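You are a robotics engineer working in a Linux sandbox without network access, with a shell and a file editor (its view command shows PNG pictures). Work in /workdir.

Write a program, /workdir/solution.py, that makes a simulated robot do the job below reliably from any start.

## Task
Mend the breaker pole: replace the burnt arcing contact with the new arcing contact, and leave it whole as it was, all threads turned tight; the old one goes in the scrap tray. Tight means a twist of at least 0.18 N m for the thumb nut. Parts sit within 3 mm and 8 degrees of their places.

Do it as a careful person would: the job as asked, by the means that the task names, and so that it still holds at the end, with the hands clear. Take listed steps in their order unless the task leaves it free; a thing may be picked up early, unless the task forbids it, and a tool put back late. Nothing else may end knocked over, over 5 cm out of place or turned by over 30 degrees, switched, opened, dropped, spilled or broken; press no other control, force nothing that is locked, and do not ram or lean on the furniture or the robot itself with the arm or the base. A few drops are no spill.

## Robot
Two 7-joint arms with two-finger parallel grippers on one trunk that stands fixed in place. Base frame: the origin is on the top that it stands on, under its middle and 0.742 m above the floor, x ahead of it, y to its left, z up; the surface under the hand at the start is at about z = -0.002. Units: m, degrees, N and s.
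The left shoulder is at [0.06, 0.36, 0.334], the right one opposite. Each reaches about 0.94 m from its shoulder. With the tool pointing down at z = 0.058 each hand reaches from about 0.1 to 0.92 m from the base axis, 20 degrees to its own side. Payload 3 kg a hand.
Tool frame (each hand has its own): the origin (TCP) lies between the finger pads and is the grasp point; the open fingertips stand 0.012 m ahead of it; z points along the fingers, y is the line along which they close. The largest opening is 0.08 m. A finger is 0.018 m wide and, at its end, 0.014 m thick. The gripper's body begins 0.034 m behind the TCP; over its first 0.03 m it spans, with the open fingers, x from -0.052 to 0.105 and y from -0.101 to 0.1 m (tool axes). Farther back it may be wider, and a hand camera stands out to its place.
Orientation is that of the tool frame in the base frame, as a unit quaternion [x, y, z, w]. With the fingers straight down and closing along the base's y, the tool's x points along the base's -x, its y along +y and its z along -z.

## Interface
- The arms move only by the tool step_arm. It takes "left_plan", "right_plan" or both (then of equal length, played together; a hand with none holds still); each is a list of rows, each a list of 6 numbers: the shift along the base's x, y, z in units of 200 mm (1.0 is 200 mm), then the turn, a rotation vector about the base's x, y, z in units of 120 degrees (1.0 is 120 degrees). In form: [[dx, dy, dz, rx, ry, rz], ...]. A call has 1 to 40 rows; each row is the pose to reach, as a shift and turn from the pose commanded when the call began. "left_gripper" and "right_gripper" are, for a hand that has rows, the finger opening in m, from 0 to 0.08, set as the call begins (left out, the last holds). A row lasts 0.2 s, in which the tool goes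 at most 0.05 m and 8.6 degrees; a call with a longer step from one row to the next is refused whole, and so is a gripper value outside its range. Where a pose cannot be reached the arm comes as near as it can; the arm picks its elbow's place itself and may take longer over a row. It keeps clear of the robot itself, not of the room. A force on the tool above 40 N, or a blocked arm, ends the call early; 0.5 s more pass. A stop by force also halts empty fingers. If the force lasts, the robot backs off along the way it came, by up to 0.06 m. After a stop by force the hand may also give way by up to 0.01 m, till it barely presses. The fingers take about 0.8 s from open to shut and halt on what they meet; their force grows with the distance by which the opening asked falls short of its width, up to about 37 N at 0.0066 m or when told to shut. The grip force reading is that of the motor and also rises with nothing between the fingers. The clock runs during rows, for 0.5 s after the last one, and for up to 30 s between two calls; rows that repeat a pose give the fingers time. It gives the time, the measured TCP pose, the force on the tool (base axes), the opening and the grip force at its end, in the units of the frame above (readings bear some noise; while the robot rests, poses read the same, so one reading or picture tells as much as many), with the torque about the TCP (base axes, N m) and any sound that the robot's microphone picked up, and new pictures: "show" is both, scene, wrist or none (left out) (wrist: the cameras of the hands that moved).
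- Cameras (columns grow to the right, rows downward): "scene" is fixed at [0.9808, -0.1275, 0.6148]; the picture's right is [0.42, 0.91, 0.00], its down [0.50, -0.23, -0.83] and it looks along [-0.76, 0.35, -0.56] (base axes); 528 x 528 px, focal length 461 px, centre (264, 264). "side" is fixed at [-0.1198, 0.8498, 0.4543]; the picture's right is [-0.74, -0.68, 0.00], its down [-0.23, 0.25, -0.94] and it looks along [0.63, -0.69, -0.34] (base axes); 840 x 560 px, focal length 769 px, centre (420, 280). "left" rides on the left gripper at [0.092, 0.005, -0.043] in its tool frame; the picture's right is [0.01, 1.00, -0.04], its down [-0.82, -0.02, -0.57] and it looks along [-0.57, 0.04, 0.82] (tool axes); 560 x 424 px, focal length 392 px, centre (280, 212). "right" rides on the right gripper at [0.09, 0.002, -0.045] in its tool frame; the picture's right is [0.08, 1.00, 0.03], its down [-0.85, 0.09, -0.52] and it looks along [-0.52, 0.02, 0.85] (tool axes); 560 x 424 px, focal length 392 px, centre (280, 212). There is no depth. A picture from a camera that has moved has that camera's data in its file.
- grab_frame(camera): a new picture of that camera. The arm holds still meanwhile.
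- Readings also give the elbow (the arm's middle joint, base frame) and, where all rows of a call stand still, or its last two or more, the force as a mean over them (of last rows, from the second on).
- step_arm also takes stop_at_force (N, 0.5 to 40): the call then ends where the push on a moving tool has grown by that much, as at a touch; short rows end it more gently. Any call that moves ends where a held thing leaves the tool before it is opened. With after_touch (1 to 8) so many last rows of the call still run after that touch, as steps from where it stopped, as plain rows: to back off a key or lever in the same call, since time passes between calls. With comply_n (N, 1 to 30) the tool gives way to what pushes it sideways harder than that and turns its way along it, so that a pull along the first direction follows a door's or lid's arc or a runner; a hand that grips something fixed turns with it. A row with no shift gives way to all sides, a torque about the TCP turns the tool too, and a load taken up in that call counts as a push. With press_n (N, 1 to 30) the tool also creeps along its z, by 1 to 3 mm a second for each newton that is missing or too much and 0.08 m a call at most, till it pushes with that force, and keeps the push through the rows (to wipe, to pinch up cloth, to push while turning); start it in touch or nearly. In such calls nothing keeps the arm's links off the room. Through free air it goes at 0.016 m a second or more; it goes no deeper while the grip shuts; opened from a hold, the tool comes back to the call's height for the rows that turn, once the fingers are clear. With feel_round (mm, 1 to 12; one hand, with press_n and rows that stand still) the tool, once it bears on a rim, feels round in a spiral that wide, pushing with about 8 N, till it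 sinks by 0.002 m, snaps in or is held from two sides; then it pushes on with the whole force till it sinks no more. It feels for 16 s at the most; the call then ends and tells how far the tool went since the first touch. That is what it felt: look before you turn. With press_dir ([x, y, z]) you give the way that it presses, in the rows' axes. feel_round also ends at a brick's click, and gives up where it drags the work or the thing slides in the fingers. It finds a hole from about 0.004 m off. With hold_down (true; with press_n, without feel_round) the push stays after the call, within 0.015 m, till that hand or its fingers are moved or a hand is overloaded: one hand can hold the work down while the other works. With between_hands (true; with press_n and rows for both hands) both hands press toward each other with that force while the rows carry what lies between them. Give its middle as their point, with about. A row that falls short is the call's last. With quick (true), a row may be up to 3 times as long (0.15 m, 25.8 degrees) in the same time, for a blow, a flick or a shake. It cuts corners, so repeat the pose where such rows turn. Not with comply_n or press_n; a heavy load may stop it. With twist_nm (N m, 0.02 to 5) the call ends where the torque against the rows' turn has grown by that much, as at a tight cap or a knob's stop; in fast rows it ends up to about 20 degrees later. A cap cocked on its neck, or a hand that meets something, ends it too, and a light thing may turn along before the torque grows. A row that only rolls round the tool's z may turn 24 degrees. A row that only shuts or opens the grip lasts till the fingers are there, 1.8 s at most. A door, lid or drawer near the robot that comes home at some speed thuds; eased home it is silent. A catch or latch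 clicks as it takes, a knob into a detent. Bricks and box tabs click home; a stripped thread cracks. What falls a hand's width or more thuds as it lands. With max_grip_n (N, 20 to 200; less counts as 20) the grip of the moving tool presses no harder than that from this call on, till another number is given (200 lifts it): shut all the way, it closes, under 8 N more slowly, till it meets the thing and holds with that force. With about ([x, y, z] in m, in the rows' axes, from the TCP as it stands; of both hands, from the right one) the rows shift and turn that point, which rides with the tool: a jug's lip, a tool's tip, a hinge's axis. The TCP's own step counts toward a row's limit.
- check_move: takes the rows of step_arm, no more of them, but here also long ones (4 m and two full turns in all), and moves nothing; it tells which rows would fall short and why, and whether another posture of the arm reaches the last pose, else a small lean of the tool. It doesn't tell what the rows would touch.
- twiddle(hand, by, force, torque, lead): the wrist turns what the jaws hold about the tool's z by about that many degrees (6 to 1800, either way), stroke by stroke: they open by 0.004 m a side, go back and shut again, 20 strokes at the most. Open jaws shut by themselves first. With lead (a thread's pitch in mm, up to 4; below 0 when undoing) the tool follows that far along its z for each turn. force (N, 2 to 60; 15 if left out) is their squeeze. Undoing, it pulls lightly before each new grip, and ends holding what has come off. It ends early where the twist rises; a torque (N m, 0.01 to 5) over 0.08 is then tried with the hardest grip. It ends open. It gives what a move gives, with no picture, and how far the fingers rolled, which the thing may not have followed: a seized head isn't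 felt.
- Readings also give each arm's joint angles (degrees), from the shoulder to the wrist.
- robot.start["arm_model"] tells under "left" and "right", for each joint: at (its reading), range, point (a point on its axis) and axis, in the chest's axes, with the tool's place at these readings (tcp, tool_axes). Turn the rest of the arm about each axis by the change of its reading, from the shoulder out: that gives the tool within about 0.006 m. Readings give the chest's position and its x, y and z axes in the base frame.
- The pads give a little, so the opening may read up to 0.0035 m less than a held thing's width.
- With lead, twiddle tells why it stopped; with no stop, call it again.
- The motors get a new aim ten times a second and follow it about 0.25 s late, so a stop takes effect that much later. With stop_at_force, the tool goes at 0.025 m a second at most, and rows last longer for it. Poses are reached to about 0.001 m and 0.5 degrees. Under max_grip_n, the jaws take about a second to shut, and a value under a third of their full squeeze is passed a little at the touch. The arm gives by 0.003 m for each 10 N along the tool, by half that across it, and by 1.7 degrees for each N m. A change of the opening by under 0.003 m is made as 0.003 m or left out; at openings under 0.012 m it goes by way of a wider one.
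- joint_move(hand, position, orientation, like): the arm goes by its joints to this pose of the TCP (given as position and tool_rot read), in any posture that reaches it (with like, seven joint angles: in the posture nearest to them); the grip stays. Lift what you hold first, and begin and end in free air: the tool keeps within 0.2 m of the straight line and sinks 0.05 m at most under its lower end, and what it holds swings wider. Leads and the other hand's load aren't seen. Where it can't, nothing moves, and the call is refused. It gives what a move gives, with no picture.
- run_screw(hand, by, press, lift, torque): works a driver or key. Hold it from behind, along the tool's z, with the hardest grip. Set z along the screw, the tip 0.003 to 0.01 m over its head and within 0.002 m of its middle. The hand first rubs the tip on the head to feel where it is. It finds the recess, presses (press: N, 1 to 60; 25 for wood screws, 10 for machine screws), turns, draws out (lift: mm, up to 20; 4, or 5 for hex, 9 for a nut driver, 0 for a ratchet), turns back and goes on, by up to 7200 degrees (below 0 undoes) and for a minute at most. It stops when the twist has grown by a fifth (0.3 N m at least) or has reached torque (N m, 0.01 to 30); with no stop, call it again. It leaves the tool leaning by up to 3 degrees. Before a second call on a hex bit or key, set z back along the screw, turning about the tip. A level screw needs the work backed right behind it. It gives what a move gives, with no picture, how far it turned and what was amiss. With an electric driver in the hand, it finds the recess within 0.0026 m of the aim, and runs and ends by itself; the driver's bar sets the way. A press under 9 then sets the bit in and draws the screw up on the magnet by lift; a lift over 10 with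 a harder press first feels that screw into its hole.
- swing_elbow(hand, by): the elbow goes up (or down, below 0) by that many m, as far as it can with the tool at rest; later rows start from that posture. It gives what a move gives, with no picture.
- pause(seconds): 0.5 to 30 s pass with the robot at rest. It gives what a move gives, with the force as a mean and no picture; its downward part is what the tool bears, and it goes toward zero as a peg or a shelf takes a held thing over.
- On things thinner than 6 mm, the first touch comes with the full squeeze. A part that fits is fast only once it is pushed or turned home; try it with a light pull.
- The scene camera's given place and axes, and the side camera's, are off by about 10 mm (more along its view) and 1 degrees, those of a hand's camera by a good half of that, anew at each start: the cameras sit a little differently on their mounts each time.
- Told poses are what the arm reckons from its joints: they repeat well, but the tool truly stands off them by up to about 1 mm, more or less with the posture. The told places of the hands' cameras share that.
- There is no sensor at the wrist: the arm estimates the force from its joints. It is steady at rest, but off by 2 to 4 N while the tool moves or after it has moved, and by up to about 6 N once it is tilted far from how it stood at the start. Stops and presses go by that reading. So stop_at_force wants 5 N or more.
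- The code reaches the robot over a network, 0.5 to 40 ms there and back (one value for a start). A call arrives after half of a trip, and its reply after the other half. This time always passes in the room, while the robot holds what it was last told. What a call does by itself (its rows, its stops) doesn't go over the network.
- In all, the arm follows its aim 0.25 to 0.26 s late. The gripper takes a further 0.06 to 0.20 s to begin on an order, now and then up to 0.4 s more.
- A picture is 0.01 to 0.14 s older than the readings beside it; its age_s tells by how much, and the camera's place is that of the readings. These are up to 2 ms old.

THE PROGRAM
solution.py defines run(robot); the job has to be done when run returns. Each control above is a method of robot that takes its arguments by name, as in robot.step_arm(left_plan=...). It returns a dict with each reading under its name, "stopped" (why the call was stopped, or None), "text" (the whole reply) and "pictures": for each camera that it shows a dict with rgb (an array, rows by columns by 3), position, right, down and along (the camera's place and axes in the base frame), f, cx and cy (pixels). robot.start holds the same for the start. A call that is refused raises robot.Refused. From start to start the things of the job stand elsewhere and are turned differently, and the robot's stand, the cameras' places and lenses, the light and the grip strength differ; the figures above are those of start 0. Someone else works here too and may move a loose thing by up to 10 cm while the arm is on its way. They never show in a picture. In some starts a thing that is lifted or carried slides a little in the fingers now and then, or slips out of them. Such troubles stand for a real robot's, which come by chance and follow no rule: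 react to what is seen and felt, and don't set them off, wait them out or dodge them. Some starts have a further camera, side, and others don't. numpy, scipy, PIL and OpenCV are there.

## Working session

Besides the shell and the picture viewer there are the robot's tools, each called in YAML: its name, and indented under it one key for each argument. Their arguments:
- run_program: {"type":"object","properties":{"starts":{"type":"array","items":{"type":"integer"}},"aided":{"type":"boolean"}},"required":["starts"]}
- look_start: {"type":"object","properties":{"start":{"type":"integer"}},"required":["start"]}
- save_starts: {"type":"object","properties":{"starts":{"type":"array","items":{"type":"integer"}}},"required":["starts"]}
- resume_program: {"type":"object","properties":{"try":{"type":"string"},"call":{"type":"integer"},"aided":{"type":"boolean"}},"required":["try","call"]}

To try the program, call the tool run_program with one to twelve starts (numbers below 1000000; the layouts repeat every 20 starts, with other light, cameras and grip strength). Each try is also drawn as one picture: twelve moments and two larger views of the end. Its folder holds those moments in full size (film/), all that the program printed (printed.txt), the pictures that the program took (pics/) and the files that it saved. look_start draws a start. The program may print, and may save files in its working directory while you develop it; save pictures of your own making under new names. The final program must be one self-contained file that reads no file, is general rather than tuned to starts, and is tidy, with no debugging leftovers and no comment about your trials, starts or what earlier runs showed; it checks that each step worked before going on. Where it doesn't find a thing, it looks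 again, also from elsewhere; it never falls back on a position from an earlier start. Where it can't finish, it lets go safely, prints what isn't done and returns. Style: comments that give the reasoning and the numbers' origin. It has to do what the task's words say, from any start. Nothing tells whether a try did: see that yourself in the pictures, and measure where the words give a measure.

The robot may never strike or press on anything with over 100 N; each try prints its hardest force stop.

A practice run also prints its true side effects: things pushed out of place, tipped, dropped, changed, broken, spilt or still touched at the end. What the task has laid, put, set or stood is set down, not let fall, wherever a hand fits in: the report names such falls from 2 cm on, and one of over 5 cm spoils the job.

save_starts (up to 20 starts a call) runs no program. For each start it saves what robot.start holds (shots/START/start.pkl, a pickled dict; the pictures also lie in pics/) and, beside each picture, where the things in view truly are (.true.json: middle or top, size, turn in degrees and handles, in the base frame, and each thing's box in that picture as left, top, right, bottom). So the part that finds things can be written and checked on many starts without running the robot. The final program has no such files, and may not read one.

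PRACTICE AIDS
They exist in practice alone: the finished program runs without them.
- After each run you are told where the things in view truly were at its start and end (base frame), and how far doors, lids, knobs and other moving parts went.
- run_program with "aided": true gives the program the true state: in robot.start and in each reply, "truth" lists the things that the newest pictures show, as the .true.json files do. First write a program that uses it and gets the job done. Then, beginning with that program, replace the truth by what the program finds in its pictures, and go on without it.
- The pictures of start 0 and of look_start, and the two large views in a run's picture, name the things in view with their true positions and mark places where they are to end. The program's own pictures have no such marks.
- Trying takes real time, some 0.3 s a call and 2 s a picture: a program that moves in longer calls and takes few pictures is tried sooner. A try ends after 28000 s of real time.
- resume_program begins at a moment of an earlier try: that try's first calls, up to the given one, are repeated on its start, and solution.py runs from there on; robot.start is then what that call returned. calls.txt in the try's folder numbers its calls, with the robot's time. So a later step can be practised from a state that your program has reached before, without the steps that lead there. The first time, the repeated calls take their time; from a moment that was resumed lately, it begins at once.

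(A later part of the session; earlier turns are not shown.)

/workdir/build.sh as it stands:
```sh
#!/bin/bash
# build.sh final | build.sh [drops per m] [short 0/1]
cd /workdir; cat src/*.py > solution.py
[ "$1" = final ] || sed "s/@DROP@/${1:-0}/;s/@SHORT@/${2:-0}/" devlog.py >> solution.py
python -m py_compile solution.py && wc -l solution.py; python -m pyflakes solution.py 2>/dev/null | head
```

```bash
cd /workdir && sed -n 240,325p src/40_job.py; cat src/30_arm.py; cat devlog.py
```

```text
        self.shunned = []  # places where something was in the way
        self.threads = dict.fromkeys(PARTS, 0.0)  # how far each part had to be unscrewed

    def thing(self, name):
        return self.bench.get(name) or self.arm.load[0]

    def free_spots(self, name):
        """Rated places to put the thing, clear of the others, and upright if one move can make it so."""
        thing, spots = self.thing(name), []
        step = 0.03 if thing.tilt < 8 else 0.05
        grid = np.mgrid[0.2:0.57:step, -0.42:0.44:step, 0:1].reshape(3, -1).T + self.bench.level * UP
        grid = np.array([p for p in grid if all(np.linalg.norm((p - q)[:2]) > 0.08 for q in self.shunned[-5:])])
        owner = self.left if name == "left nut" else self.right  # the arm that will fetch it
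        plain = [owner.strain(hand_pose(p, owner.roll(hand_pose(p))[0])) for p in grid]
        axis = unit(np.cross(thing.R[:, 2], UP) + 1e-3 * thing.R[:, 1])
        # Best is upright, then a tilt from which it drops upright. Failing that, a thing on its head
        # is laid on its side, and any other is moved as it lies to where the hand has more room.
        tilts = {0: 0} if thing.tilt < 8 else {0: 0, min(thing.tilt, thing.shape.steady): 120, thing.tilt: 1000}
        for tilt, penalty in {**tilts, **({108: 500} if thing.tilt > 130 else {})}.items():
            R = spin(axis * np.radians(thing.tilt - tilt)) @ thing.R
            for yaw in (0, -45, 45) if thing.tilt < 8 else range(0, 360, 45):
                there = laid(thing.shape, turn("z", yaw) @ R, thing.scale)
                room = np.r_[there.skin, there.at(np.outer((90, 140, 190), UP))]  # and the hand, over its top
                points = (grid[:, None] + np.unique(room.round(2) * (1, 1, 0), axis=0) + MM * UP).reshape(-1, 3)
                crowded = [(self.bench.over(points, margin, [name]) > 0).reshape(len(grid), -1).any(1)
                           for margin in (0.03, 0.05, 0.08, 0.12)]
                facing = np.degrees(np.arctan2(*-there.R[1::-1, 2]))  # the yaw of the hand that will right it
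                strains = plain if tilt < 80 else [min(a.strain(hand_pose(p, facing, -20)) for a in self.arms) for p in grid]
                costs = (penalty + 150 * np.linalg.norm(grid - thing.p, axis=1) + 40 * np.sum(crowded, 0)
                         + 120 * np.minimum(strains, 1.5) ** 2)
                spots += [(cost, there.moved(p)) for cost, p in zip(costs[~crowded[0]], grid[~crowded[0]])]
        return spots

    def grasps(self, name, gap, skews):
        """Rated ways to take it: (cost, the thing as one of its twins, tool pose, width)."""
        thing = self.bench[name]
        for twin, (point, lift, yaw, width) in itertools.product(thing.twins(), thing.shape.grips):
            centre, jaws, width = twin.at(point * UP), twin.R @ turn("z", yaw)[:, 1], width * thing.scale * MM
            top, down = centre[2] + thing.over(centre[None])[0], unit(jaws * jaws[2] - UP)
            if abs(jaws[2]) > 0.7 or top - centre[2] > 0.035:
                continue
            twin = twin if thing.tilt < 25 else thing
            # Pitched one way the hand's back meets the bench at 50 degrees, the other way its camera at 22.
            for pitch, skew in itertools.product((0, -20, 20, 35, 47, -35), skews):
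                R = turn("z", skew) @ spin(jaws * np.radians(pitch)) @ np.c_[np.cross(jaws, down), jaws, down]
                take = Pose(centre + lift * thing.scale * MM * UP, R)
                tips = Thing(fingers_shape(round(width + gap, 3)), take.p, take.R).skin[:, 2].min()
                rise = np.clip(thing.skin[:, 2].min() + 1.5 * MM - tips, 0, 9 * MM)
                cost = 3 * (180 - take.tilt) + yaw / 3 + 4 * abs(skew)
                yield cost, twin, take.raised(rise), width
                # Beside something tall it is taken with the last 5 mm of the fingertips.
                if top - 5 * MM - tips > rise + 2 * MM:
                    yield cost + 100, twin, take.raised(min(top - 5 * MM - tips, rise + 0.01)), width

    def plan(self, name, goals):
        """The easiest way to get the thing to one of the rated goals: (take, put, width), or None.
        The arm that does it is made the one at work."""
        def fits(arm, pose, width):
            return self.bench.over(arm.skin(pose, width + gap), margin, [name]).max() < -0.3 * MM

        holding = self.arm.held is not None
        goals = sorted(goals, key=lambda goal: goal[0])
        uprights = np.reshape([goal.R[2] for _, goal in goals], (-1, 3))
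        # First with room to spare, then closely, then with jaws that turn the thing as they shut.
        for margin, gap, skews in ((0.008, 0.016, [0]), (0.002, 0.008, [0]), (0.002, 0.016, (-30, -15, 15, 30))):
            if holding:
                takes = [(self.arm, 0, self.thing(name), self.arm.pose, self.arm.width)]
            else:
                takes = [(arm, cost + 100 * arm.strain(take) ** 2 + 15 * (arm is not self.arm), twin, take, width)
                         for cost, twin, take, width in self.grasps(name, gap, skews) for arm in self.arms
                         if arm.strain(take) < 1 and fits(arm, take, width) and fits(arm, backed(take, HOVER), width)]
            options = []
            for arm, cost, twin, take, width in takes:
                grasp = squared(take.inverse @ twin).inverse
                # The hand may lean by up to 64 degrees as it lets go.
                for extra, goal in itertools.compress(goals, uprights @ grasp.R[:, 2] < -np.cos(np.radians(64))):
                    put = goal @ grasp
                    if (strain := arm.strain(put)) < 1:
                        extra += 100 * strain ** 2 + abs(wrap(put.yaw - take.yaw)) / 8 + 3 * (180 - put.tilt)
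                        options.append((cost + extra, arm, twin, take, put, width))
            refused = []
            for _, arm, twin, take, put, width in sorted(options, key=lambda option: option[0]):
                end = backed(put, 4 * MM * (len(skews) > 1))  # at worst the fingertips may touch down first
                if (refused.count((arm, take)) < (8 if holding else 3)
                        and arm.skin(end, width + gap)[:, 2].min() > self.bench.level and fits(arm, end, width)):
                    self.use(arm)


DOWN = turn("y", 180)
TIP = 12.4 * MM  # shut fingertips touch this far ahead of the TCP
WIDE = 0.08


class Mishap(Exception):
    """A step went wrong in a way that another try may mend."""


class Slip(Mishap):
    """The thing in the hand has left the fingers."""


class Stuck(Exception):
    """The job can't be finished."""


def hand_pose(p, yaw=0.0, pitch=0.0):
    """Fingers down; at a pitch of about 30 degrees it is the camera that looks straight down."""
    return Pose(p, turn("z", yaw) @ turn("y", pitch) @ DOWN)


def backed(pose, distance):
    return pose.moved(-distance * pose.R[:, 2])


class Bench(dict):
    """The things that are known to stand on the bench, by name."""

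    level = 0.0

    def others(self, *names):
        return [thing for name, thing in self.items() if name not in names]

    def over(self, points, margin=0.0, but=()):
        """How far each point has to rise to be above the bench and all that is within the margin."""
        return np.max([self.level - points[:, 2], *(t.over(points, margin) for t in self.others(*but))], 0)


class Arm:
    def __init__(self, robot, name, bench):
        self.robot, self.name, self.bench = robot, name, bench
        self.side = 1 if name == "left" else -1
        self.shoulder = np.array([0.06, 0.36 * self.side])
        self.mount, self.white = np.zeros(6), np.ones(3)
        self.pole = None  # where this arm, with its own small errors, finds the pole
        self.held = None  # the thing between the fingers, in the tool frame
        self.width = 0.0  # the opening when it was taken
        self.read(robot.start)
        self.aim = self.pose  # rows count from the commanded pose, which a load parts from the true one

    def read(self, reply):
        self.pose = Pose(reply[self.name + "_position"], Rotation.from_quat(reply[self.name + "_tool_rot"]).as_matrix())
        self.opening, self.force = reply[self.name + "_opening"], np.array(reply[self.name + "_ft_force"])
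        self.stopped, self.text = reply.get("stopped") or "", reply.get("text", "")

    @property
    def load(self):
        """A list of what it holds, in the base frame."""
        return [] if self.held is None else [self.pose @ self.held]

    def skin(self, pose, opening):
        """Points all over the hand and wrist at this pose. The sixth joint lies 0.21 m behind the
        TCP and 0.088 m off the tool's axis, toward the arm."""
        inward = np.r_[self.shoulder - pose.p[:2], 0] @ pose.R * (1, 1, 0)
        hand = np.concatenate([PALM.skin, fingers_shape(round(opening, 3)).skin]) * MM
        return pose.p + np.concatenate([hand, WRIST + 0.088 * unit(inward) - 0.21 * UP]) @ pose.R.T

    def look(self):
        picture = self.robot.grab_frame(camera=self.name)["pictures"][self.name]
        fingers = Thing(fingers_shape(round(self.opening, 3)), self.pose.p, self.pose.R)
        return View(picture, self.mount, self.white, fingers)

    def rows(self, poses):
        rows, turned = [], np.zeros(3)
        for pose in poses:
            short = Rotation.from_matrix(pose.R @ self.aim.R.T).as_rotvec(degrees=True)
            turned = min((short, short - 360 * unit(short)), key=lambda v: np.linalg.norm(v - turned))
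            rows.append(np.r_[(pose.p - self.aim.p) / 0.2, turned / 120].tolist())
        return {self.name + "_plan": rows}

    def play(self, poses, opening=None, **options):
        """Go through the poses, one a row. Tells whether it got to the end without a stop."""
        if opening is not None:
            options[self.name + "_gripper"] = float(min(opening, WIDE))
        for i in range(0, len(poses), 20):  # 20 rows turn by less than half a turn
            try:
                self.read(self.robot.step_arm(**self.rows(poses[i:i + 20]), **options))
            except self.robot.Refused as refusal:
                raise Mishap(f"a move was refused: {refusal}") from refusal
            self.aim = self.pose if self.stopped or "out of reach" in self.text else poses[i:i + 20][-1]
            if self.held is not None and ("left the tool" in self.stopped or self.opening < self.width - 4 * MM):
                raise Slip("it slipped out of the fingers")
            if self.stopped:
                return False
        return True

    def toward(self, pose, step, degrees):
        shift, turned = pose.p - self.aim.p, Rotation.from_matrix(pose.R @ self.aim.R.T).as_rotvec()
        count = int(max(np.linalg.norm(shift) / step, np.degrees(np.linalg.norm(turned)) / degrees)) + 1
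        return [self.aim.moved(shift * t, spin(turned * t)) for t in np.arange(1, count + 1) / count]

    def line(self, pose, step=0.03, rest=0, **options):
        return self.play(self.toward(pose, step, 8.4) + [pose] * rest, **options)

    def stroke(self, opening, pose):
        """Shut or open the fingers, in a row of its own that waits for them, then roll to the pose."""
        self.play([self.aim, *self.toward(pose, 0.01, 18)], opening)

    def grip(self, opening):
        self.play([self.aim], opening)

    def touch(self, pose, step=1.5 * MM):
        """Go slowly toward the pose; tells whether something was in the way. The force reading
        wanders by up to 4 N, so 7 N is the lightest touch that is sure."""
        return not self.line(pose, step, rest=1, stop_at_force=7)

    def settle(self, pose):
        """In free air: joint friction leaves the tool up to 1 mm off, and nudges take most of that away."""
        for _ in range(4):
            if np.linalg.norm((pose.p - self.pose.p)[:2]) < 0.35 * MM and angle_between(pose.R, self.pose.R) < 0.3:
                break
            self.aim = self.pose
            self.line(pose, rest=1)

    def roll(self, pose):
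        """The middle of the yaws that the wrist covers at this place, and the pose's yaw from that."""
        x, y = pose.p[:2] - self.shoulder
        middle = np.degrees(np.arctan2(y, x)) - 45 * self.side
        return middle, wrap(pose.yaw - middle)

    def strain(self, pose):
        """0 well within reach, 1 at its limit. The wrist, 0.21 m behind the TCP, gets from 0.30 to
        0.78 m from its shoulder, to 0.175 m from the other one, rolls 164 degrees each way
        and leans by 40 degrees toward the shoulder."""
        wrist = (pose.p - 0.21 * pose.R[:, 2])[:2]
        own, other = np.linalg.norm(wrist - self.shoulder * [(1, 1), (1, -1)], axis=1)
        lean = np.degrees(np.arcsin(pose.R[:2, 2] @ unit(wrist - self.shoulder)))
        return max(0, (0.35 - own) / 0.06, (own - 0.73) / 0.06, (0.26 - other) / 0.085,
                   (abs(self.roll(pose)[1]) - 135) / 25, (lean - 20) / 20)

    def above(self, pose):
        """The pose raised till it is safe at speed: 15 mm from all that is known, and above the
        tallest loose thing, wherever someone may have put it."""
        points = np.concatenate([self.skin(pose, self.opening), *([(pose @ self.held).skin] if self.held else [])])
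        known, unknown = self.bench.over(points, 0.015).max() + 0.015, self.bench.level + 0.08 - points[:, 2].min()
        return pose.raised(max(known, unknown, 0))

    def across(self, start, end):
        """Poses from start to end, bent round the shoulder and turning the way that the wrist allows."""
        yaws = np.array([sum(self.roll(pose)) for pose in (start, end)])
        leans = np.array([Rotation.from_matrix(turn("z", -q.yaw) @ q.R @ DOWN).as_rotvec() for q in (start, end)])
        degrees = abs(yaws[1] - yaws[0]) + np.degrees(np.linalg.norm(leans[1] - leans[0]))
        count = int(max(np.linalg.norm(end.p - start.p) / 0.025, degrees / 8)) + 1
        nearest = min(0.34, *(np.linalg.norm(pose.p[:2] - self.shoulder) for pose in (start, end)))
        poses = []
        for t in np.arange(count + 1) / count:
            share = np.array([1 - t, t])
            p = share @ [start.p, end.p]
            p[:2] = self.shoulder + unit(p[:2] - self.shoulder) * max(np.linalg.norm(p[:2] - self.shoulder), nearest)
            poses.append(Pose(p, turn("z", share @ yaws) @ spin(share @ leans) @ DOWN))
        return poses

    def route(self, start, end):
        """The way from above the start to above the end, as low as is safe."""
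        poses = self.across(self.above(start), self.above(end))
        needed = np.array([self.above(pose).p[2] for pose in poses])
        # It is up one row before an obstacle, and climbs by no more than 25 mm a row.
        apart = abs(np.arange(len(poses)) - np.arange(len(poses))[:, None])
        heights = (needed - 0.025 * np.maximum(apart - 1, 0)).max(1)
        return [pose.raised(height - pose.p[2]) for pose, height in zip(poses, heights)]

    def reaches(self, *stops):
        poses = []
        for start, end in zip((self.aim, *stops), stops):
            route = self.route(start, end)
            poses += [*route[:-1:len(route) // 8 + 1], route[-1], end]
        try:
            return "fall short" not in self.robot.check_move(**self.rows(poses))["text"]
        except self.robot.Refused:
            return False

    def travel(self, pose, opening=None):
        """Up, across and down to the pose; the last part, among the things, gently."""
        self.aim = self.pose
        if opening is not None and abs(min(opening, WIDE) - self.opening) > 2 * MM:
            self.line(self.above(self.aim))
            self.grip(opening)
        route = self.route(self.aim, pose)
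        low = self.above(pose)
        if not (self.line(route[0]) and self.play(route[1:]) and self.near(route[-1], 0.015)):
            raise Mishap(f"the {self.name} arm didn't get across")
        self.line(low, rest=2)
        if low.p[2] > pose.p[2] and self.near(low, 0.015):
            self.touch(pose, 4 * MM)
        if not self.near(pose, 0.015):
            raise Mishap(f"the {self.name} arm didn't get down")

    def near(self, pose, distance):
        return np.linalg.norm(pose.p - self.pose.p) < distance and angle_between(pose.R, self.pose.R) < 5


# ---- DEV ONLY ----
import pickle, time, traceback, os
np.set_printoptions(suppress=True, linewidth=200, precision=2)
_LOG = open("log.txt", "w")
_S = dict(n=0, clock=0.0, truth=None, pics=0, ims=0, rel=None)
_S["drops"] = 0; DROP, MAXDROP, SHORT = @DROP@, 9, @SHORT@
_TN = {"left nut": "thumb nut", "right nut": "thumb nut", "hood": "arc hood", "keeper": "contact keeper", "burnt contact": "burnt arcing contact", "new contact": "arcing contact", "tray": "scrap tray"}
def log(*a):
    print("[%d %.0f]" % (_S["n"], _S["clock"]), *a, file=_LOG, flush=True)
def _centre(t):
    l = t.shape.skin; return t.at((l.min(0) + l.max(0)) / 2)
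def _true(name, t):
    c = [x for x in (_S["truth"] or []) if x["name"] == _TN.get(name) and "centre" in x]
    if not c or t is None: return ""
    x = min(c, key=lambda x: np.linalg.norm(x["centre"] - _centre(t)))
    _S["err"] = np.r_[(_centre(t) - x["centre"]) * 1e3, (x.get("tilt") or 0) / 1.5]
    return "ERR %s yaw %.1f tilt %s" % (((_centre(t) - x["centre"]) * 1e3).round(1), wrap(t.yaw - x["yaw"] - 90, 180), x.get("tilt"))
class _Robot:
    def __init__(s, r): s.r = r; s.start = r.start; s.Refused = r.Refused; s.job = None
    def __getattr__(s, k):
        f = getattr(s.r, k)
        def g(**kw):
            _S["n"] += 1
            if _S["clock"] > 2500: raise TimeoutError("dev cutoff")
            try:
                j = s.job
                if DROP and k == "step_arm" and j and j.arm.held is not None and "press_n" not in kw and _S["drops"] < MAXDROP:
                    a = j.arm; key = a.name + "_plan"; rows = np.array(kw[key]); r = None
                    d = np.linalg.norm(np.diff(np.r_[[np.zeros(6)], rows], axis=0)[:, :3], axis=1) * .2
                    for i in range(1, len(rows) - 1):
                        t = a.load[0].moved(rows[i, :3] * .2)
                        if t.skin[:, 2].min() > 0.025 and _RNG.random() < DROP * (d[i] + .003):
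                            f(**{**kw, key: rows[:i].tolist()}); _S["n"] += 1; _S["drops"] += 1
                            rest = rows[i:i + 3].copy(); rest[:, :3] -= rows[i - 1, :3]; rest[:, 3:] = 0
                            r = dict(f(**{key: rest.tolist(), a.name + "_gripper": min(.08, a.width + .02)}))
                            r["stopped"] = "the held thing left the tool"; log("INJECTED DROP", (t.p * 1e3).round()); break
                    r = r or f(**kw)
                else: r = f(**kw)
            except s.Refused as e:
                log("REFUSED", k, e); raise
            _S["clock"] = r.get("clock", _S["clock"]); _S["truth"] = r.get("truth", _S["truth"])
            if k == "grab_frame": _S["pics"] += 1
            ex = " | ".join(l for l in r["text"].split("\n") if l and not l.startswith(("left_", "right_", "chest", "clock", "truth", "stops so far")) and "joints allow" not in l and "every row" not in l)
            ex = ex.replace("the force on the tool changed by as much as was asked; the commanded pose now lies on the row's line, as far along as the tool got", "touch")
            if ex and k != "grab_frame": log("   ", k, ex[:330])
            j = s.job
            if j and j.arm.held is not None and _S["truth"] and k == "step_arm":
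                a = j.arm; P = Pose(r[a.name + "_position"], Rotation.from_quat(r[a.name + "_tool_rot"]).as_matrix())
                e = _true(j.carried, P @ a.held)
                if e and (_S["rel"] is None or np.linalg.norm(_S["rel"] - _S["err"]) > 1.8):
                    log("      carry z%.3f op %.1f grip %.0f" % (P.p[2], r[a.name + "_opening"] * 1e3, r[a.name + "_grip_force"]), e, "tool", (-_S["err"][:3] @ P.R).round(1)); _S["rel"] = _S["err"]
            elif k == "step_arm": _S["rel"] = None
            return r
        return g
def _draw(view, things):
    im = np.clip(view.rgb * 1.3, 0, 255).astype(np.uint8)
    for t in things:
        if t is not None:
            for p in view.edges_of(t)[1]: cv2.circle(im, tuple((p * 16).astype(int)), 14, (0, 255, 0), -1, cv2.LINE_AA, 4)
    return im
def _note(self, what, *a):
    if a and isinstance(a[0], View):
        v, q, t = a[:3]; _S["ims"] += 1; f = "%02d_%s" % (_S["ims"], what.replace(" ", "_"))
        cv2.imwrite(f + ".png", _draw(v, [t])[..., ::-1])
        ser = lambda t: t and ([k for k, x in globals().items() if x is t.shape], t.p, t.R, t.scale)
        pickle.dump(dict(pic=dict(v.picture), mount=self.arm.mount, white=self.arm.white, pose=(self.arm.pose.p, self.arm.pose.R), opening=self.arm.opening, held=ser(self.arm.held), thing=ser(t), bench={k: ser(x) for k, x in self.bench.items()}, level=self.bench.level, truth=_S["truth"]), open(f + ".pkl", "wb"))
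        log(f, "%.2f" % q, t and ((t.p * 1e3).round(1), round(float(t.yaw), 1), round(float(t.tilt))), _true(self.carried if what == "held" else what, t), *[x * [1e3, 1e3, 1] if isinstance(x, np.ndarray) else x for x in a[3:]])
    else:
        log(what, *[x * 1e3 if i == 0 and isinstance(x, np.ndarray) else x for i, x in enumerate(a)])
Job.note = _note
def _wrap(cls, k, after=None):
    f = getattr(cls, k, None)
    if f is None: return
    def g(self, *a, **kw):
        t0 = time.process_time()
        if not after: log(">>", k, *[x for x in a if isinstance(x, str)])
        try: r = f(self, *a, **kw)
        except (Mishap, Stuck) as e:
            if not getattr(e, "seen", 0): log("!!", type(e).__name__, e); e.seen = 1
            raise
        if after: log(k, "%.1fs" % (time.process_time() - t0), *after(self, r, *a))
        return r
    g.__name__ = k; setattr(cls, k, g)
for k in ("take_off", "scrap", "put_on", "hunt"): _wrap(Job, k)
_wrap(Job, "calibrate", lambda s, r, *a: (s.arm.name, s.arm.mount[:3] * 1e3, np.degrees(s.arm.mount[3:]), s.arm.pole.p * 1e3, round(s.arm.pole.yaw, 2), round(s.arm.pole.scale, 4), s.arm.white))
_wrap(Job, "survey", lambda s, r: [(k, t and (t.p * 1e3).round(), t and round(float(t.yaw)), _true(k, t)) for k, t in s.bench.items() if k in ("leaflet", "tray", "new contact", "hood")])
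_wrap(Job, "plan", lambda s, r, *a: (a[0], s.arm.name, r and ("take yaw %.0f tilt %.0f" % (r[0].yaw, 180 - r[0].tilt), "put", (r[1].p * 1e3).round(), round(float(r[1].yaw)), round(float(180 - r[1].tilt)), s.gap)))
_wrap(Job, "inspect", lambda s, r, *a: (r,))
if SHORT:
    _po = Job.put_on
    def put_on(s, name): return _po(s, name) or ("nut" in name and s.seated(name))
    Job.put_on = put_on
_run, _init = run, Job.__init__
def _i(self, robot): _init(self, robot); robot.job = self
Job.__init__ = _i
def run(robot):
    global _RNG
    t0 = time.time(); _RNG = np.random.default_rng(7 + int(np.asarray(robot.start["pictures"]["scene"]["rgb"], float).sum()))
    if SHORT: Job.screw = lambda s, name: True
    try: _run(_Robot(robot))
    except Exception:
        log(traceback.format_exc()); print(traceback.format_exc()[-600:])
    print("calls %d clock %.0f pics %d real %.0f cpu %.0f" % (_S["n"], _S["clock"], _S["pics"], time.time() - t0, time.process_time()))
```

```bash
cd /workdir && cat src/10_geom.py
```

```text
import contextlib
import copy
import itertools
from functools import cache, cached_property

import cv2
import numpy as np
from scipy.optimize import least_squares
from scipy.spatial.transform import Rotation

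MM = 0.001
UP = np.array([0.0, 0.0, 1.0])


def turn(axis, degrees):
    return Rotation.from_euler(axis, degrees, degrees=True).as_matrix()


def spin(rotvec):
    return Rotation.from_rotvec(rotvec).as_matrix()


def wrap(degrees, period=360.0):
    return (degrees + period / 2) % period - period / 2


def ramp(value, zero, one):
    return np.clip((value - zero) / (one - zero), 0, 1)


def unit(v):
    return v / np.maximum(np.linalg.norm(v, axis=-1, keepdims=True), 1e-12)


def angle_between(a, b):
    return np.degrees(Rotation.from_matrix(a @ b.T).magnitude())


class Shape:
    """A thing's form in mm: solids that hide and collide, edges to match, spots of colour.

    The origin is the middle of its foot and y is its long side.
    """

    def __init__(self, repeat=180.0, rests=(), steady=28.0, slack=1.5):
        self.repeat = repeat  # upright, it looks the same after a turn by so many degrees
        self.rests = [np.eye(3), *rests]  # the ways it can lie, upright first
        self.steady = steady  # let go at a tilt of up to so many degrees, it drops upright
        self.slack = slack  # pixels by which an edge may be off and still count as seen
        self.solids = []  # (low corner, high corner, round about z?)
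        self.edges = np.zeros((0, 3, 3))  # point, direction, way to the darker side or zeros
        self.spots = []  # (point, colour)
        self.grips = []  # (point on its z axis, the TCP's height over it, yaw of the jaws, width)

    def line(self, a, b, step, dark=(0, 0, 0)):
        a, b = np.array(a, float), np.array(b, float)
        n = max(1, round(np.linalg.norm(b - a) / step))
        new = [(a + (b - a) * (i + 0.5) / n, unit(b - a), dark) for i in range(n)]
        self.edges = np.concatenate([self.edges, new])

    def circle(self, centre, radius, count, hole=False):
        for a in np.arange(count) * 2 * np.pi / count:
            out = np.array([np.cos(a), np.sin(a), 0])
            new = (centre + radius * out, np.cross(UP, out), -out * hole)
            self.edges = np.concatenate([self.edges, [new]])

    def patch(self, x, y, z, step, dark=False):
        """A level rectangle that is printed on a face or cut into it."""
        for i, inward in ((0, 1), (1, -1)):
            self.line((x[i], y[0], z), (x[i], y[1], z), step, (inward * dark, 0, 0))
            self.line((x[0], y[i], z), (x[1], y[i], z), step, (0, inward * dark, 0))

    def outline(self, x, y, z, step):
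        for level in z:
            self.patch(x, y, level, step)
        for a, b in itertools.product(x, y):
            self.line((a, b, z[0]), (a, b, z[1]), step)

    def box(self, x, y, z, step=None, drum=False):
        self.solids.append((*np.array([x, y, z], float).T, drum))
        if step:
            self.outline(x, y, z, step)

    @cached_property
    def skin(self):
        """Points all over its solids, at most 15 mm apart, to test for collisions."""
        points = []
        for low, high, drum in self.solids:
            ticks = [np.linspace(a, b, 2 + drum + int((b - a) / 15)) for a, b in zip(low, high)]
            grid = np.array(list(itertools.product(*ticks)))
            grid = grid[((grid == low) | (grid == high)).any(1)]
            if drum:
                axis = (low + high)[:2] / 2
                grid[:, :2] = axis + unit(grid[:, :2] - axis) * (high - low)[0] / 2
            points.append(grid)
        return np.concatenate(points)

    @property
    def height(self):
        return max(high[2] for _, high, _ in self.solids)

    def paint(self, colour, xs, ys, zs):
        self.spots += [(p, colour) for p in itertools.product(xs, ys, zs)]


def about(half, middle=0.0):
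    return middle - half, middle + half


class Pose:
    """A place and a turn; `a @ b` is b, given in a's frame, in the frame that a is given in."""

    def __init__(self, p, R):
        self.p, self.R = np.array(p, float), R

    def __matmul__(self, other):
        return other.moved(self.p + self.R @ other.p - other.p, self.R)

    def moved(self, shift=(0, 0, 0), R=np.eye(3)):
        new = copy.copy(self)
        new.p, new.R = self.p + shift, R @ self.R
        return new

    def raised(self, height):
        return self.moved(height * UP)

    @property
    def inverse(self):
        return Pose(-self.p @ self.R, self.R.T)

    @property
    def yaw(self):
        return np.degrees(np.arctan2(-self.R[0, 1], self.R[1, 1]))

    @property
    def tilt(self):
        return np.degrees(np.arccos(np.clip(self.R[2, 2], -1, 1)))


class Thing(Pose):
    """A shape at a pose."""

    def __init__(self, shape, p, R, scale=1.0):
        super().__init__(p, R)
        self.shape, self.scale = shape, scale

    def at(self, points):
        return self.p + (np.asarray(points, float) * self.scale * MM) @ self.R.T

    def local(self, points):
        return (points - self.p) @ self.R / (self.scale * MM)

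    def part(self, shape, point=(0, 0, 0)):
        """Another shape that sits at this point of it."""
        return Thing(shape, self.at(point), self.R, self.scale)

    def grown(self, factor):
        return Thing(self.shape, self.p, self.R, self.scale * factor)

    @property
    def skin(self):
        return self.at(self.shape.skin)

    @property
    def middle(self):
        """The middle of its edges: the point to look at."""
        return self.at(self.shape.edges[:, 0].mean(0))

    def twins(self):
        """Itself and the poses that it can't be told from; of a round thing, one each 30 degrees."""
        step = max(self.shape.repeat, 30)
        return [self.moved(R=spin(self.R[:, 2] * np.radians(a))) for a in np.arange(0, 360, step)]

    def crossings(self, points, ends, grow):
        """For each solid, grown by so many mm: at which share of their length lines enter and leave it."""
        start = self.local(points)
        ray = self.local(ends) - start + 1e-9
        for low, high, drum in self.shape.solids:
            low, high = low - grow, high + grow
            a, b = (low - start) / ray, (high - start) / ray
            enter, leave = np.minimum(a, b).max(1), np.maximum(a, b).min(1)
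            if drum:
                off, way = (start - (low + high) / 2)[:, :2], ray[:, :2]
                square = (way ** 2).sum(1)
                nearest = -(off * way).sum(1) / square
                room = ((high - low)[0] / 2) ** 2 - ((off + nearest[:, None] * way) ** 2).sum(1)
                half = np.sqrt(np.maximum(room, 0) / square)
                enter, leave = np.maximum(enter, nearest - half), np.minimum(leave, nearest + half)
            yield enter, leave

    def hides(self, points, eye, grow=-0.25):
        """Which points lie behind its solids; shrunk a little so that their own edges show."""
        return np.any([np.maximum(a, 0) < np.minimum(b, 1) for a, b in self.crossings(points, eye, grow)], 0)

    def over(self, points, margin=0.0):
        """How far in m it stands above each point, when widened by the margin; -inf beside it."""
        grow = margin / (self.scale * MM) * np.sqrt(np.maximum(1 - self.R[2] ** 2, 0))
        return np.max([np.where(a < b, b, -np.inf) for a, b in self.crossings(points, points + UP, grow)], 0)


class View:
    """One picture with its camera. `mount` corrects the told camera pose, in its own axes."""

    def __init__(self, picture, mount, white, fingers):
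        self.picture = picture
        self.told_eye = np.array(picture["position"], float)
        self.told_axes = np.array([picture[k] for k in ("right", "down", "along")], float).T
        self.f, self.centre = picture["f"], np.array([picture["cx"], picture["cy"]]) - 0.5
        self.remount(mount)
        self.rgb = cv2.GaussianBlur(np.float32(picture["rgb"]) / np.float32(white), (0, 0), 0.8)
        self.size = np.array(self.rgb.shape[1::-1])
        # Slopes relative to the local brightness read alike in dim and in bright light.
        level = cv2.GaussianBlur(self.rgb.mean(2), (0, 0), 8)[..., None] + 20
        self.slope = [cv2.Sobel(self.rgb, cv2.CV_32F, 1 - i, i) / 8 / level for i in (0, 1)]
        self.fingers = fingers

    @cached_property
    def colours(self):
        """How much each pixel looks like each colour, 0 to 1, from the logs of channel ratios.

        Measured red/green and green/blue: keeper 0.2 and 1.5, copper 0.6 to 0.9 and 0.6 to 1.5,
        tray above 1 in red/green, benches up to 0.25 and 0.45.
        """
        r, g, b = np.log(self.rgb + 5).transpose(2, 0, 1)
        light = self.rgb.mean(2) / np.percentile(self.rgb.mean(2), 65)
        maps = {
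            "yellow": ramp(g - b, 0.5, 0.8) * ramp(r - g, 0.5, 0.4),
            "copper": ramp(r - g, 0.22, 0.38) * ramp(g - b, 0.1, 0.25),
            "red": ramp(r - g, 0.5, 0.8),
            "grey": ramp(np.hypot(r - g, g - b), 0.35, 0.15) * ramp(light, 0.4, 0.6),
            "plain": ramp(r - g, 0.38, 0.22),
            "dark": ramp(light, 0.85, 0.6),
        }
        # Widened a little, since a spot on a face that is seen edge-on lies on the outline.
        return {name: cv2.dilate(share, np.ones((5, 5))) for name, share in maps.items()}

    @cached_property
    def strokes(self):
        """Eight maps, 0 to 1, of edges whose normals lie at 0, 22.5, ... degrees."""
        gx, gy = self.slope
        xx, xy, yy = (gx * gx).mean(2), (gx * gy).mean(2), (gy * gy).mean(2)
        strength, twice = ramp(np.sqrt(xx + yy), 0.012, 0.05), np.arctan2(2 * xy, xx - yy)
        return [strength * ramp(np.cos(twice - k * np.pi / 4), 0.5, 0.9) for k in range(8)]

    def remount(self, mount):
        self.eye = self.told_eye + self.told_axes @ mount[:3]
        self.axes = self.told_axes @ spin(mount[3:])

    def project(self, points):
        q = (points - self.eye) @ self.axes
        return self.centre + self.f * q[..., :2] / np.maximum(q[..., 2:], 1e-3)

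    def on_level(self, pixels, z):
        pixels = np.asarray(pixels, float)
        rays = np.concatenate([(pixels - self.centre) / self.f, np.ones_like(pixels[..., :1])], -1) @ self.axes.T
        return self.eye + rays * (z - self.eye[2]) / np.minimum(rays[..., 2:], -0.05)

    def shows(self, pixels, rim=3):
        return ((pixels > rim) & (pixels < self.size - 1 - rim)).all(-1)

    def open_to(self, points, things, grow=-0.25):
        """Which points are hidden neither by these things nor by the hand's own fingers."""
        free = ~self.fingers.hides(points, self.eye, grow=2)
        for thing in things:
            free &= ~thing.hides(points, self.eye, grow)
        return free

    def edges_of(self, thing, others=()):
        """The edge samples in sight: points in the shape, pixels, normals, sign of the slope."""
        local, along, dark = thing.shape.edges.transpose(1, 0, 2)
        pixels = self.project(thing.at(local))
        keep = self.shows(pixels) & self.open_to(thing.at(local), [thing, *others])
        local, along, dark, pixels = local[keep], along[keep], dark[keep], pixels[keep]
        normals = unit(self.project(thing.at(local + 0.1 * along)) - pixels)[:, ::-1] * (1, -1)
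        darker = ((self.project(thing.at(local + 0.1 * dark)) - pixels) * normals).sum(1)
        return local, pixels, normals, -np.sign(darker.round(6))

    def spots_of(self, thing, others=()):
        points = thing.at([p for p, _ in thing.shape.spots])
        keep = self.shows(self.project(points)) & self.open_to(points, [thing, *others])
        return points[keep], [colour for (_, colour), k in zip(thing.shape.spots, keep) if k]

    def colour_of(self, thing, colour):
        """The picture's RGB values at the spots of the thing that are of this colour."""
        points, colours = self.spots_of(thing)
        u, v = self.project(points[[c == colour for c in colours]]).round().astype(int).T
        return self.rgb[v, u]

    def match(self, thing, reach, others=()):
        """For each edge sample the picture's edge within `reach` pixels across it."""
        local, pixels, normals, signs = self.edges_of(thing, others)
        if not len(local):
            return local, pixels, normals, signs
        steps = np.arange(-reach - 0.5, reach + 0.6, 0.5)
        slope = 0
        for side in (-1.2, 0, 1.2):
            line = pixels + side * normals[:, ::-1] * (1, -1)
            line = (line[:, None] + steps[:, None] * normals[:, None]).astype(np.float32)
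            for i in (0, 1):
                read = cv2.remap(self.slope[i], line[..., 0], line[..., 1], cv2.INTER_CUBIC)
                slope = slope + read * normals[:, i, None, None] / 3
        strength = np.sqrt((slope ** 2).mean(2)) * (slope.sum(2) * signs[:, None] >= 0)
        before, here, after = strength[:, :-2], strength[:, 1:-1], strength[:, 2:]
        merit = np.sqrt(here) * (here >= before) * (here > after) * np.exp(-0.5 * (steps[1:-1] / reach) ** 2)
        best = np.arange(len(local)), merit.argmax(1)
        bend = np.minimum(before[best] - 2 * here[best] + after[best], -1e-9)
        offset = steps[1:-1][best[1]] + np.clip(0.25 * (before[best] - after[best]) / bend, -0.5, 0.5)
        # The bare bench's grain gives slopes up to about 0.008; real edges 0.02 and more.
        weight = ramp(here[best], 0.008, 0.028) * (merit[best] > 0)
        return local, pixels + offset[:, None] * normals, normals, weight

    def support(self, thing, others=(), least=0.35):
        """0 to 1: the share of its edges that the picture shows in place, times that of its colours.
        It is 0 unless at `least` that share of its near side is in sight."""
        local, _, _, weight = self.match(thing, thing.shape.slack, others)
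        points, colours = self.spots_of(thing, others)
        facing = (~thing.hides(thing.at(thing.shape.edges[:, 0]), self.eye)).sum()
        if len(local) <= least * facing:
            return 0.0
        spots = self.project(points).round().astype(int)
        return np.sqrt(weight).mean() * np.mean([self.colours[c][v, u] for c, (u, v) in zip(colours, spots)] or [0.8])

    def busy(self, points, reach):
        """Which of these points have a clear edge within `reach` pixels; the bare bench has none."""
        edges = cv2.dilate(cv2.blur(np.max(self.strokes, 0), (3, 3)), np.ones((2 * reach + 1,) * 2))
        pixels = self.project(points)
        u, v = np.clip(pixels.round(), 0, self.size - 1).astype(int).T
        return self.shows(pixels) & (edges[v, u] > 0.5)


def fit(arrange, x, spread, reaches, extra=None):
    """Fit parameters so that model edges lie on picture edges.

    arrange(x) gives (view, thing, things that may hide it) for each sighting; `spread` is how far
    each parameter may plausibly stray from its first value. The search narrows along `reaches`.
    """
    first, spread = np.array(x, float), np.array(spread, float)
    step = np.zeros(len(first))
    for reach in reaches:
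        found = [view.match(thing, reach, others) for view, thing, others in arrange(first + step * spread)]

        def misfit(step):
            x = first + step * spread
            parts = [step] if extra is None else [step, extra(x)]
            for (view, thing, _), (local, pixels, normals, weight) in zip(arrange(x), found):
                off = ((view.project(thing.at(local)) - pixels) * normals).sum(1)
                parts.append(weight * off / (1 + (off / (0.25 * reach)) ** 2) ** 0.4)
            return np.concatenate(parts)

        step = least_squares(misfit, step, method="lm", max_nfev=8 * (len(step) + 1), xtol=1e-4, ftol=1e-4).x
    arrange(first + step * spread)
    return first + step * spread


def refine(views, thing, others=(), reaches=(5, 3, 2), slide=0.01, rise=0.0, grow=0.0, lean=0.0):
    """The thing shifted and turned on its support till its edges match. Place, height, size and
    lean are free as far as `slide` and `rise` (m), `grow` (share) and `lean` (degrees) allow."""
    def placed(x):
        return thing.moved(x[:3], spin(np.radians(x[3:6]))).grown(1 + x[6])

    spread = np.maximum([slide, slide, rise, lean, lean, 10, grow], 1e-7)
    return placed(fit(lambda x: [(view, placed(x), others) for view in views], np.zeros(7), spread, reaches))


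def disc(radius, step):
    grid = np.mgrid[-radius:radius + step / 2:step, -radius:radius + step / 2:step, 0:1].reshape(3, -1).T
    return grid[np.linalg.norm(grid, axis=1) <= radius]


def search(view, guesses, shifts, step, others=(), tries=8, **freedom):
    """Try each guess at each of the shifts, which lie `step` apart, and refine the likeliest few.

    Gives a list of (support, thing).
    """
    middles = guesses[0].middle + shifts
    inside = view.shows(view.project(middles))
    middles, shifts = middles[inside], shifts[inside]
    if not len(shifts):
        return []
    # Edges are widened by half a grid step, so that no pose between two grid points is missed.
    width = 2 * max(1, round(0.5 * step * view.f / np.linalg.norm(middles - view.eye, axis=1).mean())) + 1
    maps = [cv2.blur(cv2.dilate(m, np.ones((width, width))), (3, 3)) for m in view.strokes]
    maps, names = np.stack(maps + list(view.colours.values())), list(view.colours)
    # Which edges face the camera changes slowly, so it is worked out once for each 9 cm cell.
    cells = np.unique((shifts[:, :2] / 0.09).round(), axis=0, return_inverse=True)[1].ravel()
    ranked = []
    for cell, guess in itertools.product(range(cells.max() + 1), guesses):
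        some = shifts[cells == cell]
        there = guess.moved(some.mean(0))
        local, _, normals, _ = view.edges_of(there)
        spots, colours = view.spots_of(there)
        if len(local) < 0.15 * len(guess.shape.edges) or not colours:
            continue
        thin = slice(None, None, 1 + len(local) // 70)
        layers = (np.arctan2(normals[thin, 1], normals[thin, 0]) * 8 / np.pi).round().astype(int) % 8
        pixels = view.project(np.concatenate([there.at(local[thin]), spots]) + (some - some.mean(0))[:, None])
        u, v = np.clip(pixels.round(), 0, view.size - 1).astype(int).transpose(2, 0, 1)
        hits = maps[np.r_[layers, [8 + names.index(c) for c in colours]], v, u] * view.shows(pixels)
        score = hits[:, :len(layers)].mean(1) * hits[:, len(layers):].mean(1)
        ranked.append((score.max(), guess.moved(some[score.argmax()])))
    ranked.sort(key=lambda entry: -entry[0])
    reaches = (width / 2 + 3, width / 4 + 2, 2.5, 2)
    found = [refine([view], thing, others, reaches, **freedom) for score, thing in ranked[:tries] if score > 0.1]
    return [(view.support(thing, others), thing) for thing in found]


def best(*sightings):
    return max(itertools.chain(*sightings), key=lambda sighting: sighting[0], default=(0.0, None))


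def laid(shape, R, scale):
    """A thing that is turned so, with its middle over the origin and its lowest point at z = 0."""
    thing = Thing(shape, (0, 0, 0), R, scale)
    return thing.moved(-np.r_[thing.middle[:2], thing.skin[:, 2].min()])


def lying(shape, scale, rests):
    """Guesses of a shape that lies in these ways, at each 15 degrees of yaw that look different."""
    return [laid(shape, turn("z", yaw) @ rest, scale)
            for rest in rests for yaw in np.arange(0, shape.repeat if abs(rest[2, 2]) > 0.99 else 360, 15)]


def calibrate(views, pole, top):
    """Fit a hand camera's mount and the pole's pose and size together to pictures of the pole.

    The told mount is off by up to about 13 mm and 1 degree, far more than the fits allow. Views
    from several sides separate that error from the pole's place; `top`, the height of the hood as
    felt, fixes the rest. Gives the mount, the pole and the views that agree with both.
    """
    sightings = []
    for view in views:
        guesses = [pole.moved(z * UP, turn("z", yaw)) for z in np.arange(-24, 25, 6) * MM for yaw in (-2, 2)]
        support, seen = best(search(view, guesses, disc(0.04, 0.002), 0.002, tries=4, rise=0.01, lean=2))
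        if support > 0.5:
            local, pixels, _, _ = view.edges_of(seen)
            sightings.append((view, local, pixels))

    def arrange(x):
        for view, _, _ in sightings:
            view.remount(x[:6])
        there = placed(x)
        return [(view, there, ()) for view, _, _ in sightings]

    def placed(x):
        return pole.moved(x[6:9], turn("z", x[9])).grown(1 + x[10])

    def felt(x):
        return [(placed(x).at((0, 0, pole.shape.height))[2] - top) / (0.02 * MM)]

    def misfit(step):
        pairs = zip(arrange(step * spread), sightings)
        off = [(view.project(there.at(local)) - pixels).ravel() for (view, there, _), (_, local, pixels) in pairs]
        return np.concatenate([step, felt(step * spread), *off])

    spread = np.array([0.01] * 3 + [0.02] * 3 + [0.02] * 3 + [3, 0.05])
    first = least_squares(misfit, np.zeros(11)).x * spread
    x = fit(arrange, first, spread, (4, 2.5, 1.5), felt)
    return x[:6], placed(x), [view for view, _, _ in sightings if view.support(placed(x)) > 0.5]
```

```bash
cd /workdir && cat src/20_shapes.py; cat ev.py lg.sh; ./build.sh 0 0
```

```text
# The things' forms, measured from hand-camera pictures, in mm for a hood 160 mm long. The pole and
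# all its parts share one scale, which is measured anew each time.
BODY_TOP, SOCKET_FLOOR, EAR_TOP, STUD_TOP, HOOD_TOP = 50, 36, 57, 73, 114
STUD_Y = 68


def body_shape():
    shape = Shape(360)
    shape.box(about(35), about(85), (0, BODY_TOP))
    shape.patch(about(35), about(85), BODY_TOP, 8)
    shape.box(about(27), about(109), (0, 9))  # feet and bolts
    for side in (-1, 1):
        shape.box((35, 77), about(17, 40 * side), (0, 30))  # copper lugs
        shape.patch((30, 77), about(17, 40 * side), 30, 8)
        shape.circle(np.array([63, 40 * side, 30]), 5.3, 12, hole=True)
        shape.box(about(3), about(3, STUD_Y * side), (BODY_TOP, STUD_TOP), drum=True)
        shape.circle(np.array([0, STUD_Y * side, STUD_TOP]), 2.7, 10)
    shape.paint("copper", (55, 71), (-51, -29, 29, 51), [30])
    shape.paint("dark", about(26), (-72, -48, 48, 72), [BODY_TOP])
    return shape


def hood_shape(shape=None, foot=0):
    shape = shape or Shape(rests=[turn("y", 90)])
    top, ear = foot + 64, foot + 7
    shape.box(about(27), about(30), (foot, top))
    shape.box(about(16), about(80), (foot, ear))
    shape.patch(about(26.4), about(29.7), top, 9)  # a little inside the box: the rim is rounded
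    shape.patch(about(16), about(80), ear, 8)
    for slot in range(-3, 4):
        shape.patch(about(20.9), about(1.7, 7 * slot), top, 12, dark=True)
    for side in (-1, 1):
        for level, way in ((44, 1), (52, -1)):  # the red stripe
            shape.line((27 * side, -27, foot + level), (27 * side, 27, foot + level), 9, way * UP)
        for y in about(30):
            shape.line((27 * side, y, foot), (27 * side, y, top - 8), 14)
        if not foot:
            shape.circle(np.array([0, STUD_Y * side, ear]), 3.3, 12, hole=True)
    shape.paint("grey", about(23.5), about(26), [top])
    shape.paint("grey", about(8), about(47), [ear])
    shape.paint("red", about(27), about(15), [foot + 48])
    shape.grips = [(42, 6, 0, 60), (42, 6, 90, 54)]
    return shape


def nut_shape():
    # It can also rest on the rims of its collar and its head, on the head's side, and on its top.
    shape = Shape(1, rests=[turn("y", degrees) for degrees in (40, 90, 180)], steady=20)
    shape.box(about(7), about(7), (0, 5), drum=True)
    shape.box(about(13), about(13), (5, 16), drum=True)
    shape.circle(0 * UP, 7, 14)
    shape.circle(5 * UP, 12.9, 24)
    shape.circle(16 * UP, 12.9, 24)
    for level in (0, 16):
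        shape.circle(level * UP, 3.3, 16, hole=True)
    shape.paint("grey", about(7), about(7), (5, 16))
    shape.grips = [(13, 5.5, 0, 26)]
    return shape


def keeper_shape():
    shape = Shape(rests=[turn("y", 90), turn("x", 90)])
    shape.box(about(15), about(20), (0, 14), 5)
    for level in (0, 14):
        shape.patch(about(5.6), about(8.6), level, 4, dark=True)
    shape.paint("yellow", about(10), about(14), (0, 14))
    shape.paint("yellow", about(15), about(10), [7])
    shape.paint("yellow", about(7), about(20), [7])
    shape.grips = [(11, 4.5, 0, 40), (11, 4.5, 90, 30)]
    return shape


def contact_shape(stem, tip):
    # On its side it rests on the foot's edge and the stem's end, 6 or 8 degrees past level.
    # Standing, it topples at about 22 degrees.
    shape = Shape(rests=[turn("y", 96), turn("x", 98)], steady=14)
    shape.box(about(8), about(12), (0, 14), 4.5)
    shape.box(about(5), about(8), (14, 43))
    shape.box(about(3.5), about(6.5), (43, 48))
    shape.patch(about(5), about(8), 35, 3.5)
    shape.patch(about(3.5), about(6.5), 48, 3.5)
    for x, y in itertools.product(about(5), about(8)):
        shape.line((x, y, 14), (x, y, 43), 5)
    shape.paint(stem, about(8), about(6), [7])
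    shape.paint(stem, [0], about(12), [7])
    shape.paint(stem, about(4), about(10), [14])
    shape.paint(tip, [0], [0], [48])
    for colour, levels in ((stem, (20, 29)), (tip, [40])):
        shape.paint(colour, about(5), [0], levels)
        shape.paint(colour, [0], about(8), levels)
    shape.grips = [(36, 3, 0, 16), (36, 3, 90, 10), (7, 3, 0, 24), (7, 3, 90, 16)]
    return shape


def tray_shape():
    shape = Shape(slack=5)  # its rim is rounded, and nothing else is this red
    shape.box(about(48), about(62.5), (0, 4))
    for side in (-1, 1):
        shape.box(about(2, 46 * side), about(62.5), (0, 30))
        shape.box(about(48), about(2, 60.5 * side), (0, 30))
        shape.line((48 * side, -50, 30), (48 * side, 50, 30), 8)
        shape.line((-36, 62.5 * side, 30), (36, 62.5 * side, 30), 8)
    shape.paint("red", (-38, 0, 38), (-52, -20, 20, 52), [31])
    return shape


def leaflet_shape():
    """The sheet on its stand; here x runs up the sheet from its foot and z out of it."""
    shape = Shape(360)
    shape.box((0, 285), about(200), (-150, 0))
    shape.line((0, -199, 0), (0, 199, 0), 14)
    for y in about(199):
        shape.line((0, y, 0), (130, y, 0), 14)
    shape.patch((27, 67), (-168, -69), 0, 12, dark=True)  # the drawing of the pole from above
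    shape.paint("dark", (32, 62), (-155, -82), [0])
    shape.paint("dark", [45], (0, 20, 60), [0])
    shape.paint("grey", (14, 100), (-175, -58, 85, 180), [0])
    shape.paint("copper", [76], (-142, -95), [0])
    return shape


def stands_shape():
    """The feet of the arms and of the mast, in the base frame; of the rest the arms keep clear themselves."""
    shape = Shape(360)
    for y in about(360):
        shape.box((-120, 165), about(115, y), (0, 10))
        shape.box((-120, 140), about(90, y), (0, 60))
    shape.box(about(65), about(65), (0, 60), drum=True)
    return shape


@cache
def fingers_shape(opening):
    """The fingers in the tool frame."""
    shape = Shape()
    for side in (-1, 1):
        shape.box(about(9), about(7, side * (opening / MM / 2 + 7)), (-10, 12))
        shape.box(about(11), about(13, side * (opening / MM / 2 + 14)), (-38, -4))
    return shape


def palm_shape():
    """The rest of the hand in the tool frame: its body, the block on its back, camera and flange."""
    shape = Shape(360)
    shape.box(about(20), about(101), (-45, -34))
    shape.box(about(32), about(101), (-105, -45))
    shape.box((-52, -32), about(25), (-89, -45))
    shape.box((20, 105), about(25), (-78, -34))
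    shape.box(about(55), about(55), (-160, -135), drum=True)
    return shape


BODY, HOOD, NUT, KEEPER = body_shape(), hood_shape(), nut_shape(), keeper_shape()
CLOSED_POLE = hood_shape(body_shape(), BODY_TOP)
NEW_CONTACT, BURNT_CONTACT = contact_shape("copper", "plain"), contact_shape("dark", "dark")
TRAY, LEAFLET, STANDS, PALM = tray_shape(), leaflet_shape(), stands_shape(), palm_shape()
LEAFLET_LEAN = turn("y", -60)
WRIST = 0.07 * unit(np.array(list(itertools.product((-1, 0, 1), repeat=3))))  # a ball round the sixth joint
import sys,re,glob
for d in sys.argv[1:]:
  for f in sorted(glob.glob(f'/workdir/runs/{d}/log.txt')):
    out=[];L=open(f).read().split('\n')
    for i,l in enumerate(L):
        m=re.match(r'\[(\d+) \d+\] (.*)',l)
        if not m: continue
        n,t=m.groups()
        if t.startswith('!! Slip'): out.append(f'|{n} '+('drop' if any('INJ' in x for x in L[i-4:i]) else 'SLIP'))
        elif t.startswith('!!'): out.append(f'|{n} '+' '.join(t.split()[2:])[-16:])
        elif t.startswith('inspect'):
            p=L[i-1].split();e=re.search(r'\), \S+, (\d+)\)',L[i-1]);r=re.search(r'ERR \[(.*)\].*tilt (\w+)',L[i-1])
            err=r and max(abs(float(x)) for x in r.group(1).split())
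            out.append(f"{p[2].split('_',1)[-1][:4]}{p[3][1:]}:{e and e.group(1)}"+(f"(T{r.group(2)},e{err:.0f})" if r and (err>3 or e and abs(int(e.group(1))-int(r.group(2)))>6) else ''))
        elif t.startswith('missed'): out.append('miss')
        elif 'force' in t and 'stopped' in t or 'blocked' in t: out.append(f'F{n}')
    print(f.split('/')[-2][4:],' '.join(out)[:620])
#!/bin/bash
# lg.sh run_start from_call to_call
awk -v a=$2 -v b=$3 '{n=substr($1,2)+0; if(n>=a&&n<=b)print}' /workdir/runs/$1/log.txt | sed 's/array//g; s/(//g; s/)//g; s/  */ /g; s/step_arm stopped in //; s/; the commanded.*//' | awk '{k=$4" "$5" "$6; if(!(k==p && /inspect$/))print; p=k}' | cut -c1-${4:-190}
1560 solution.py
```

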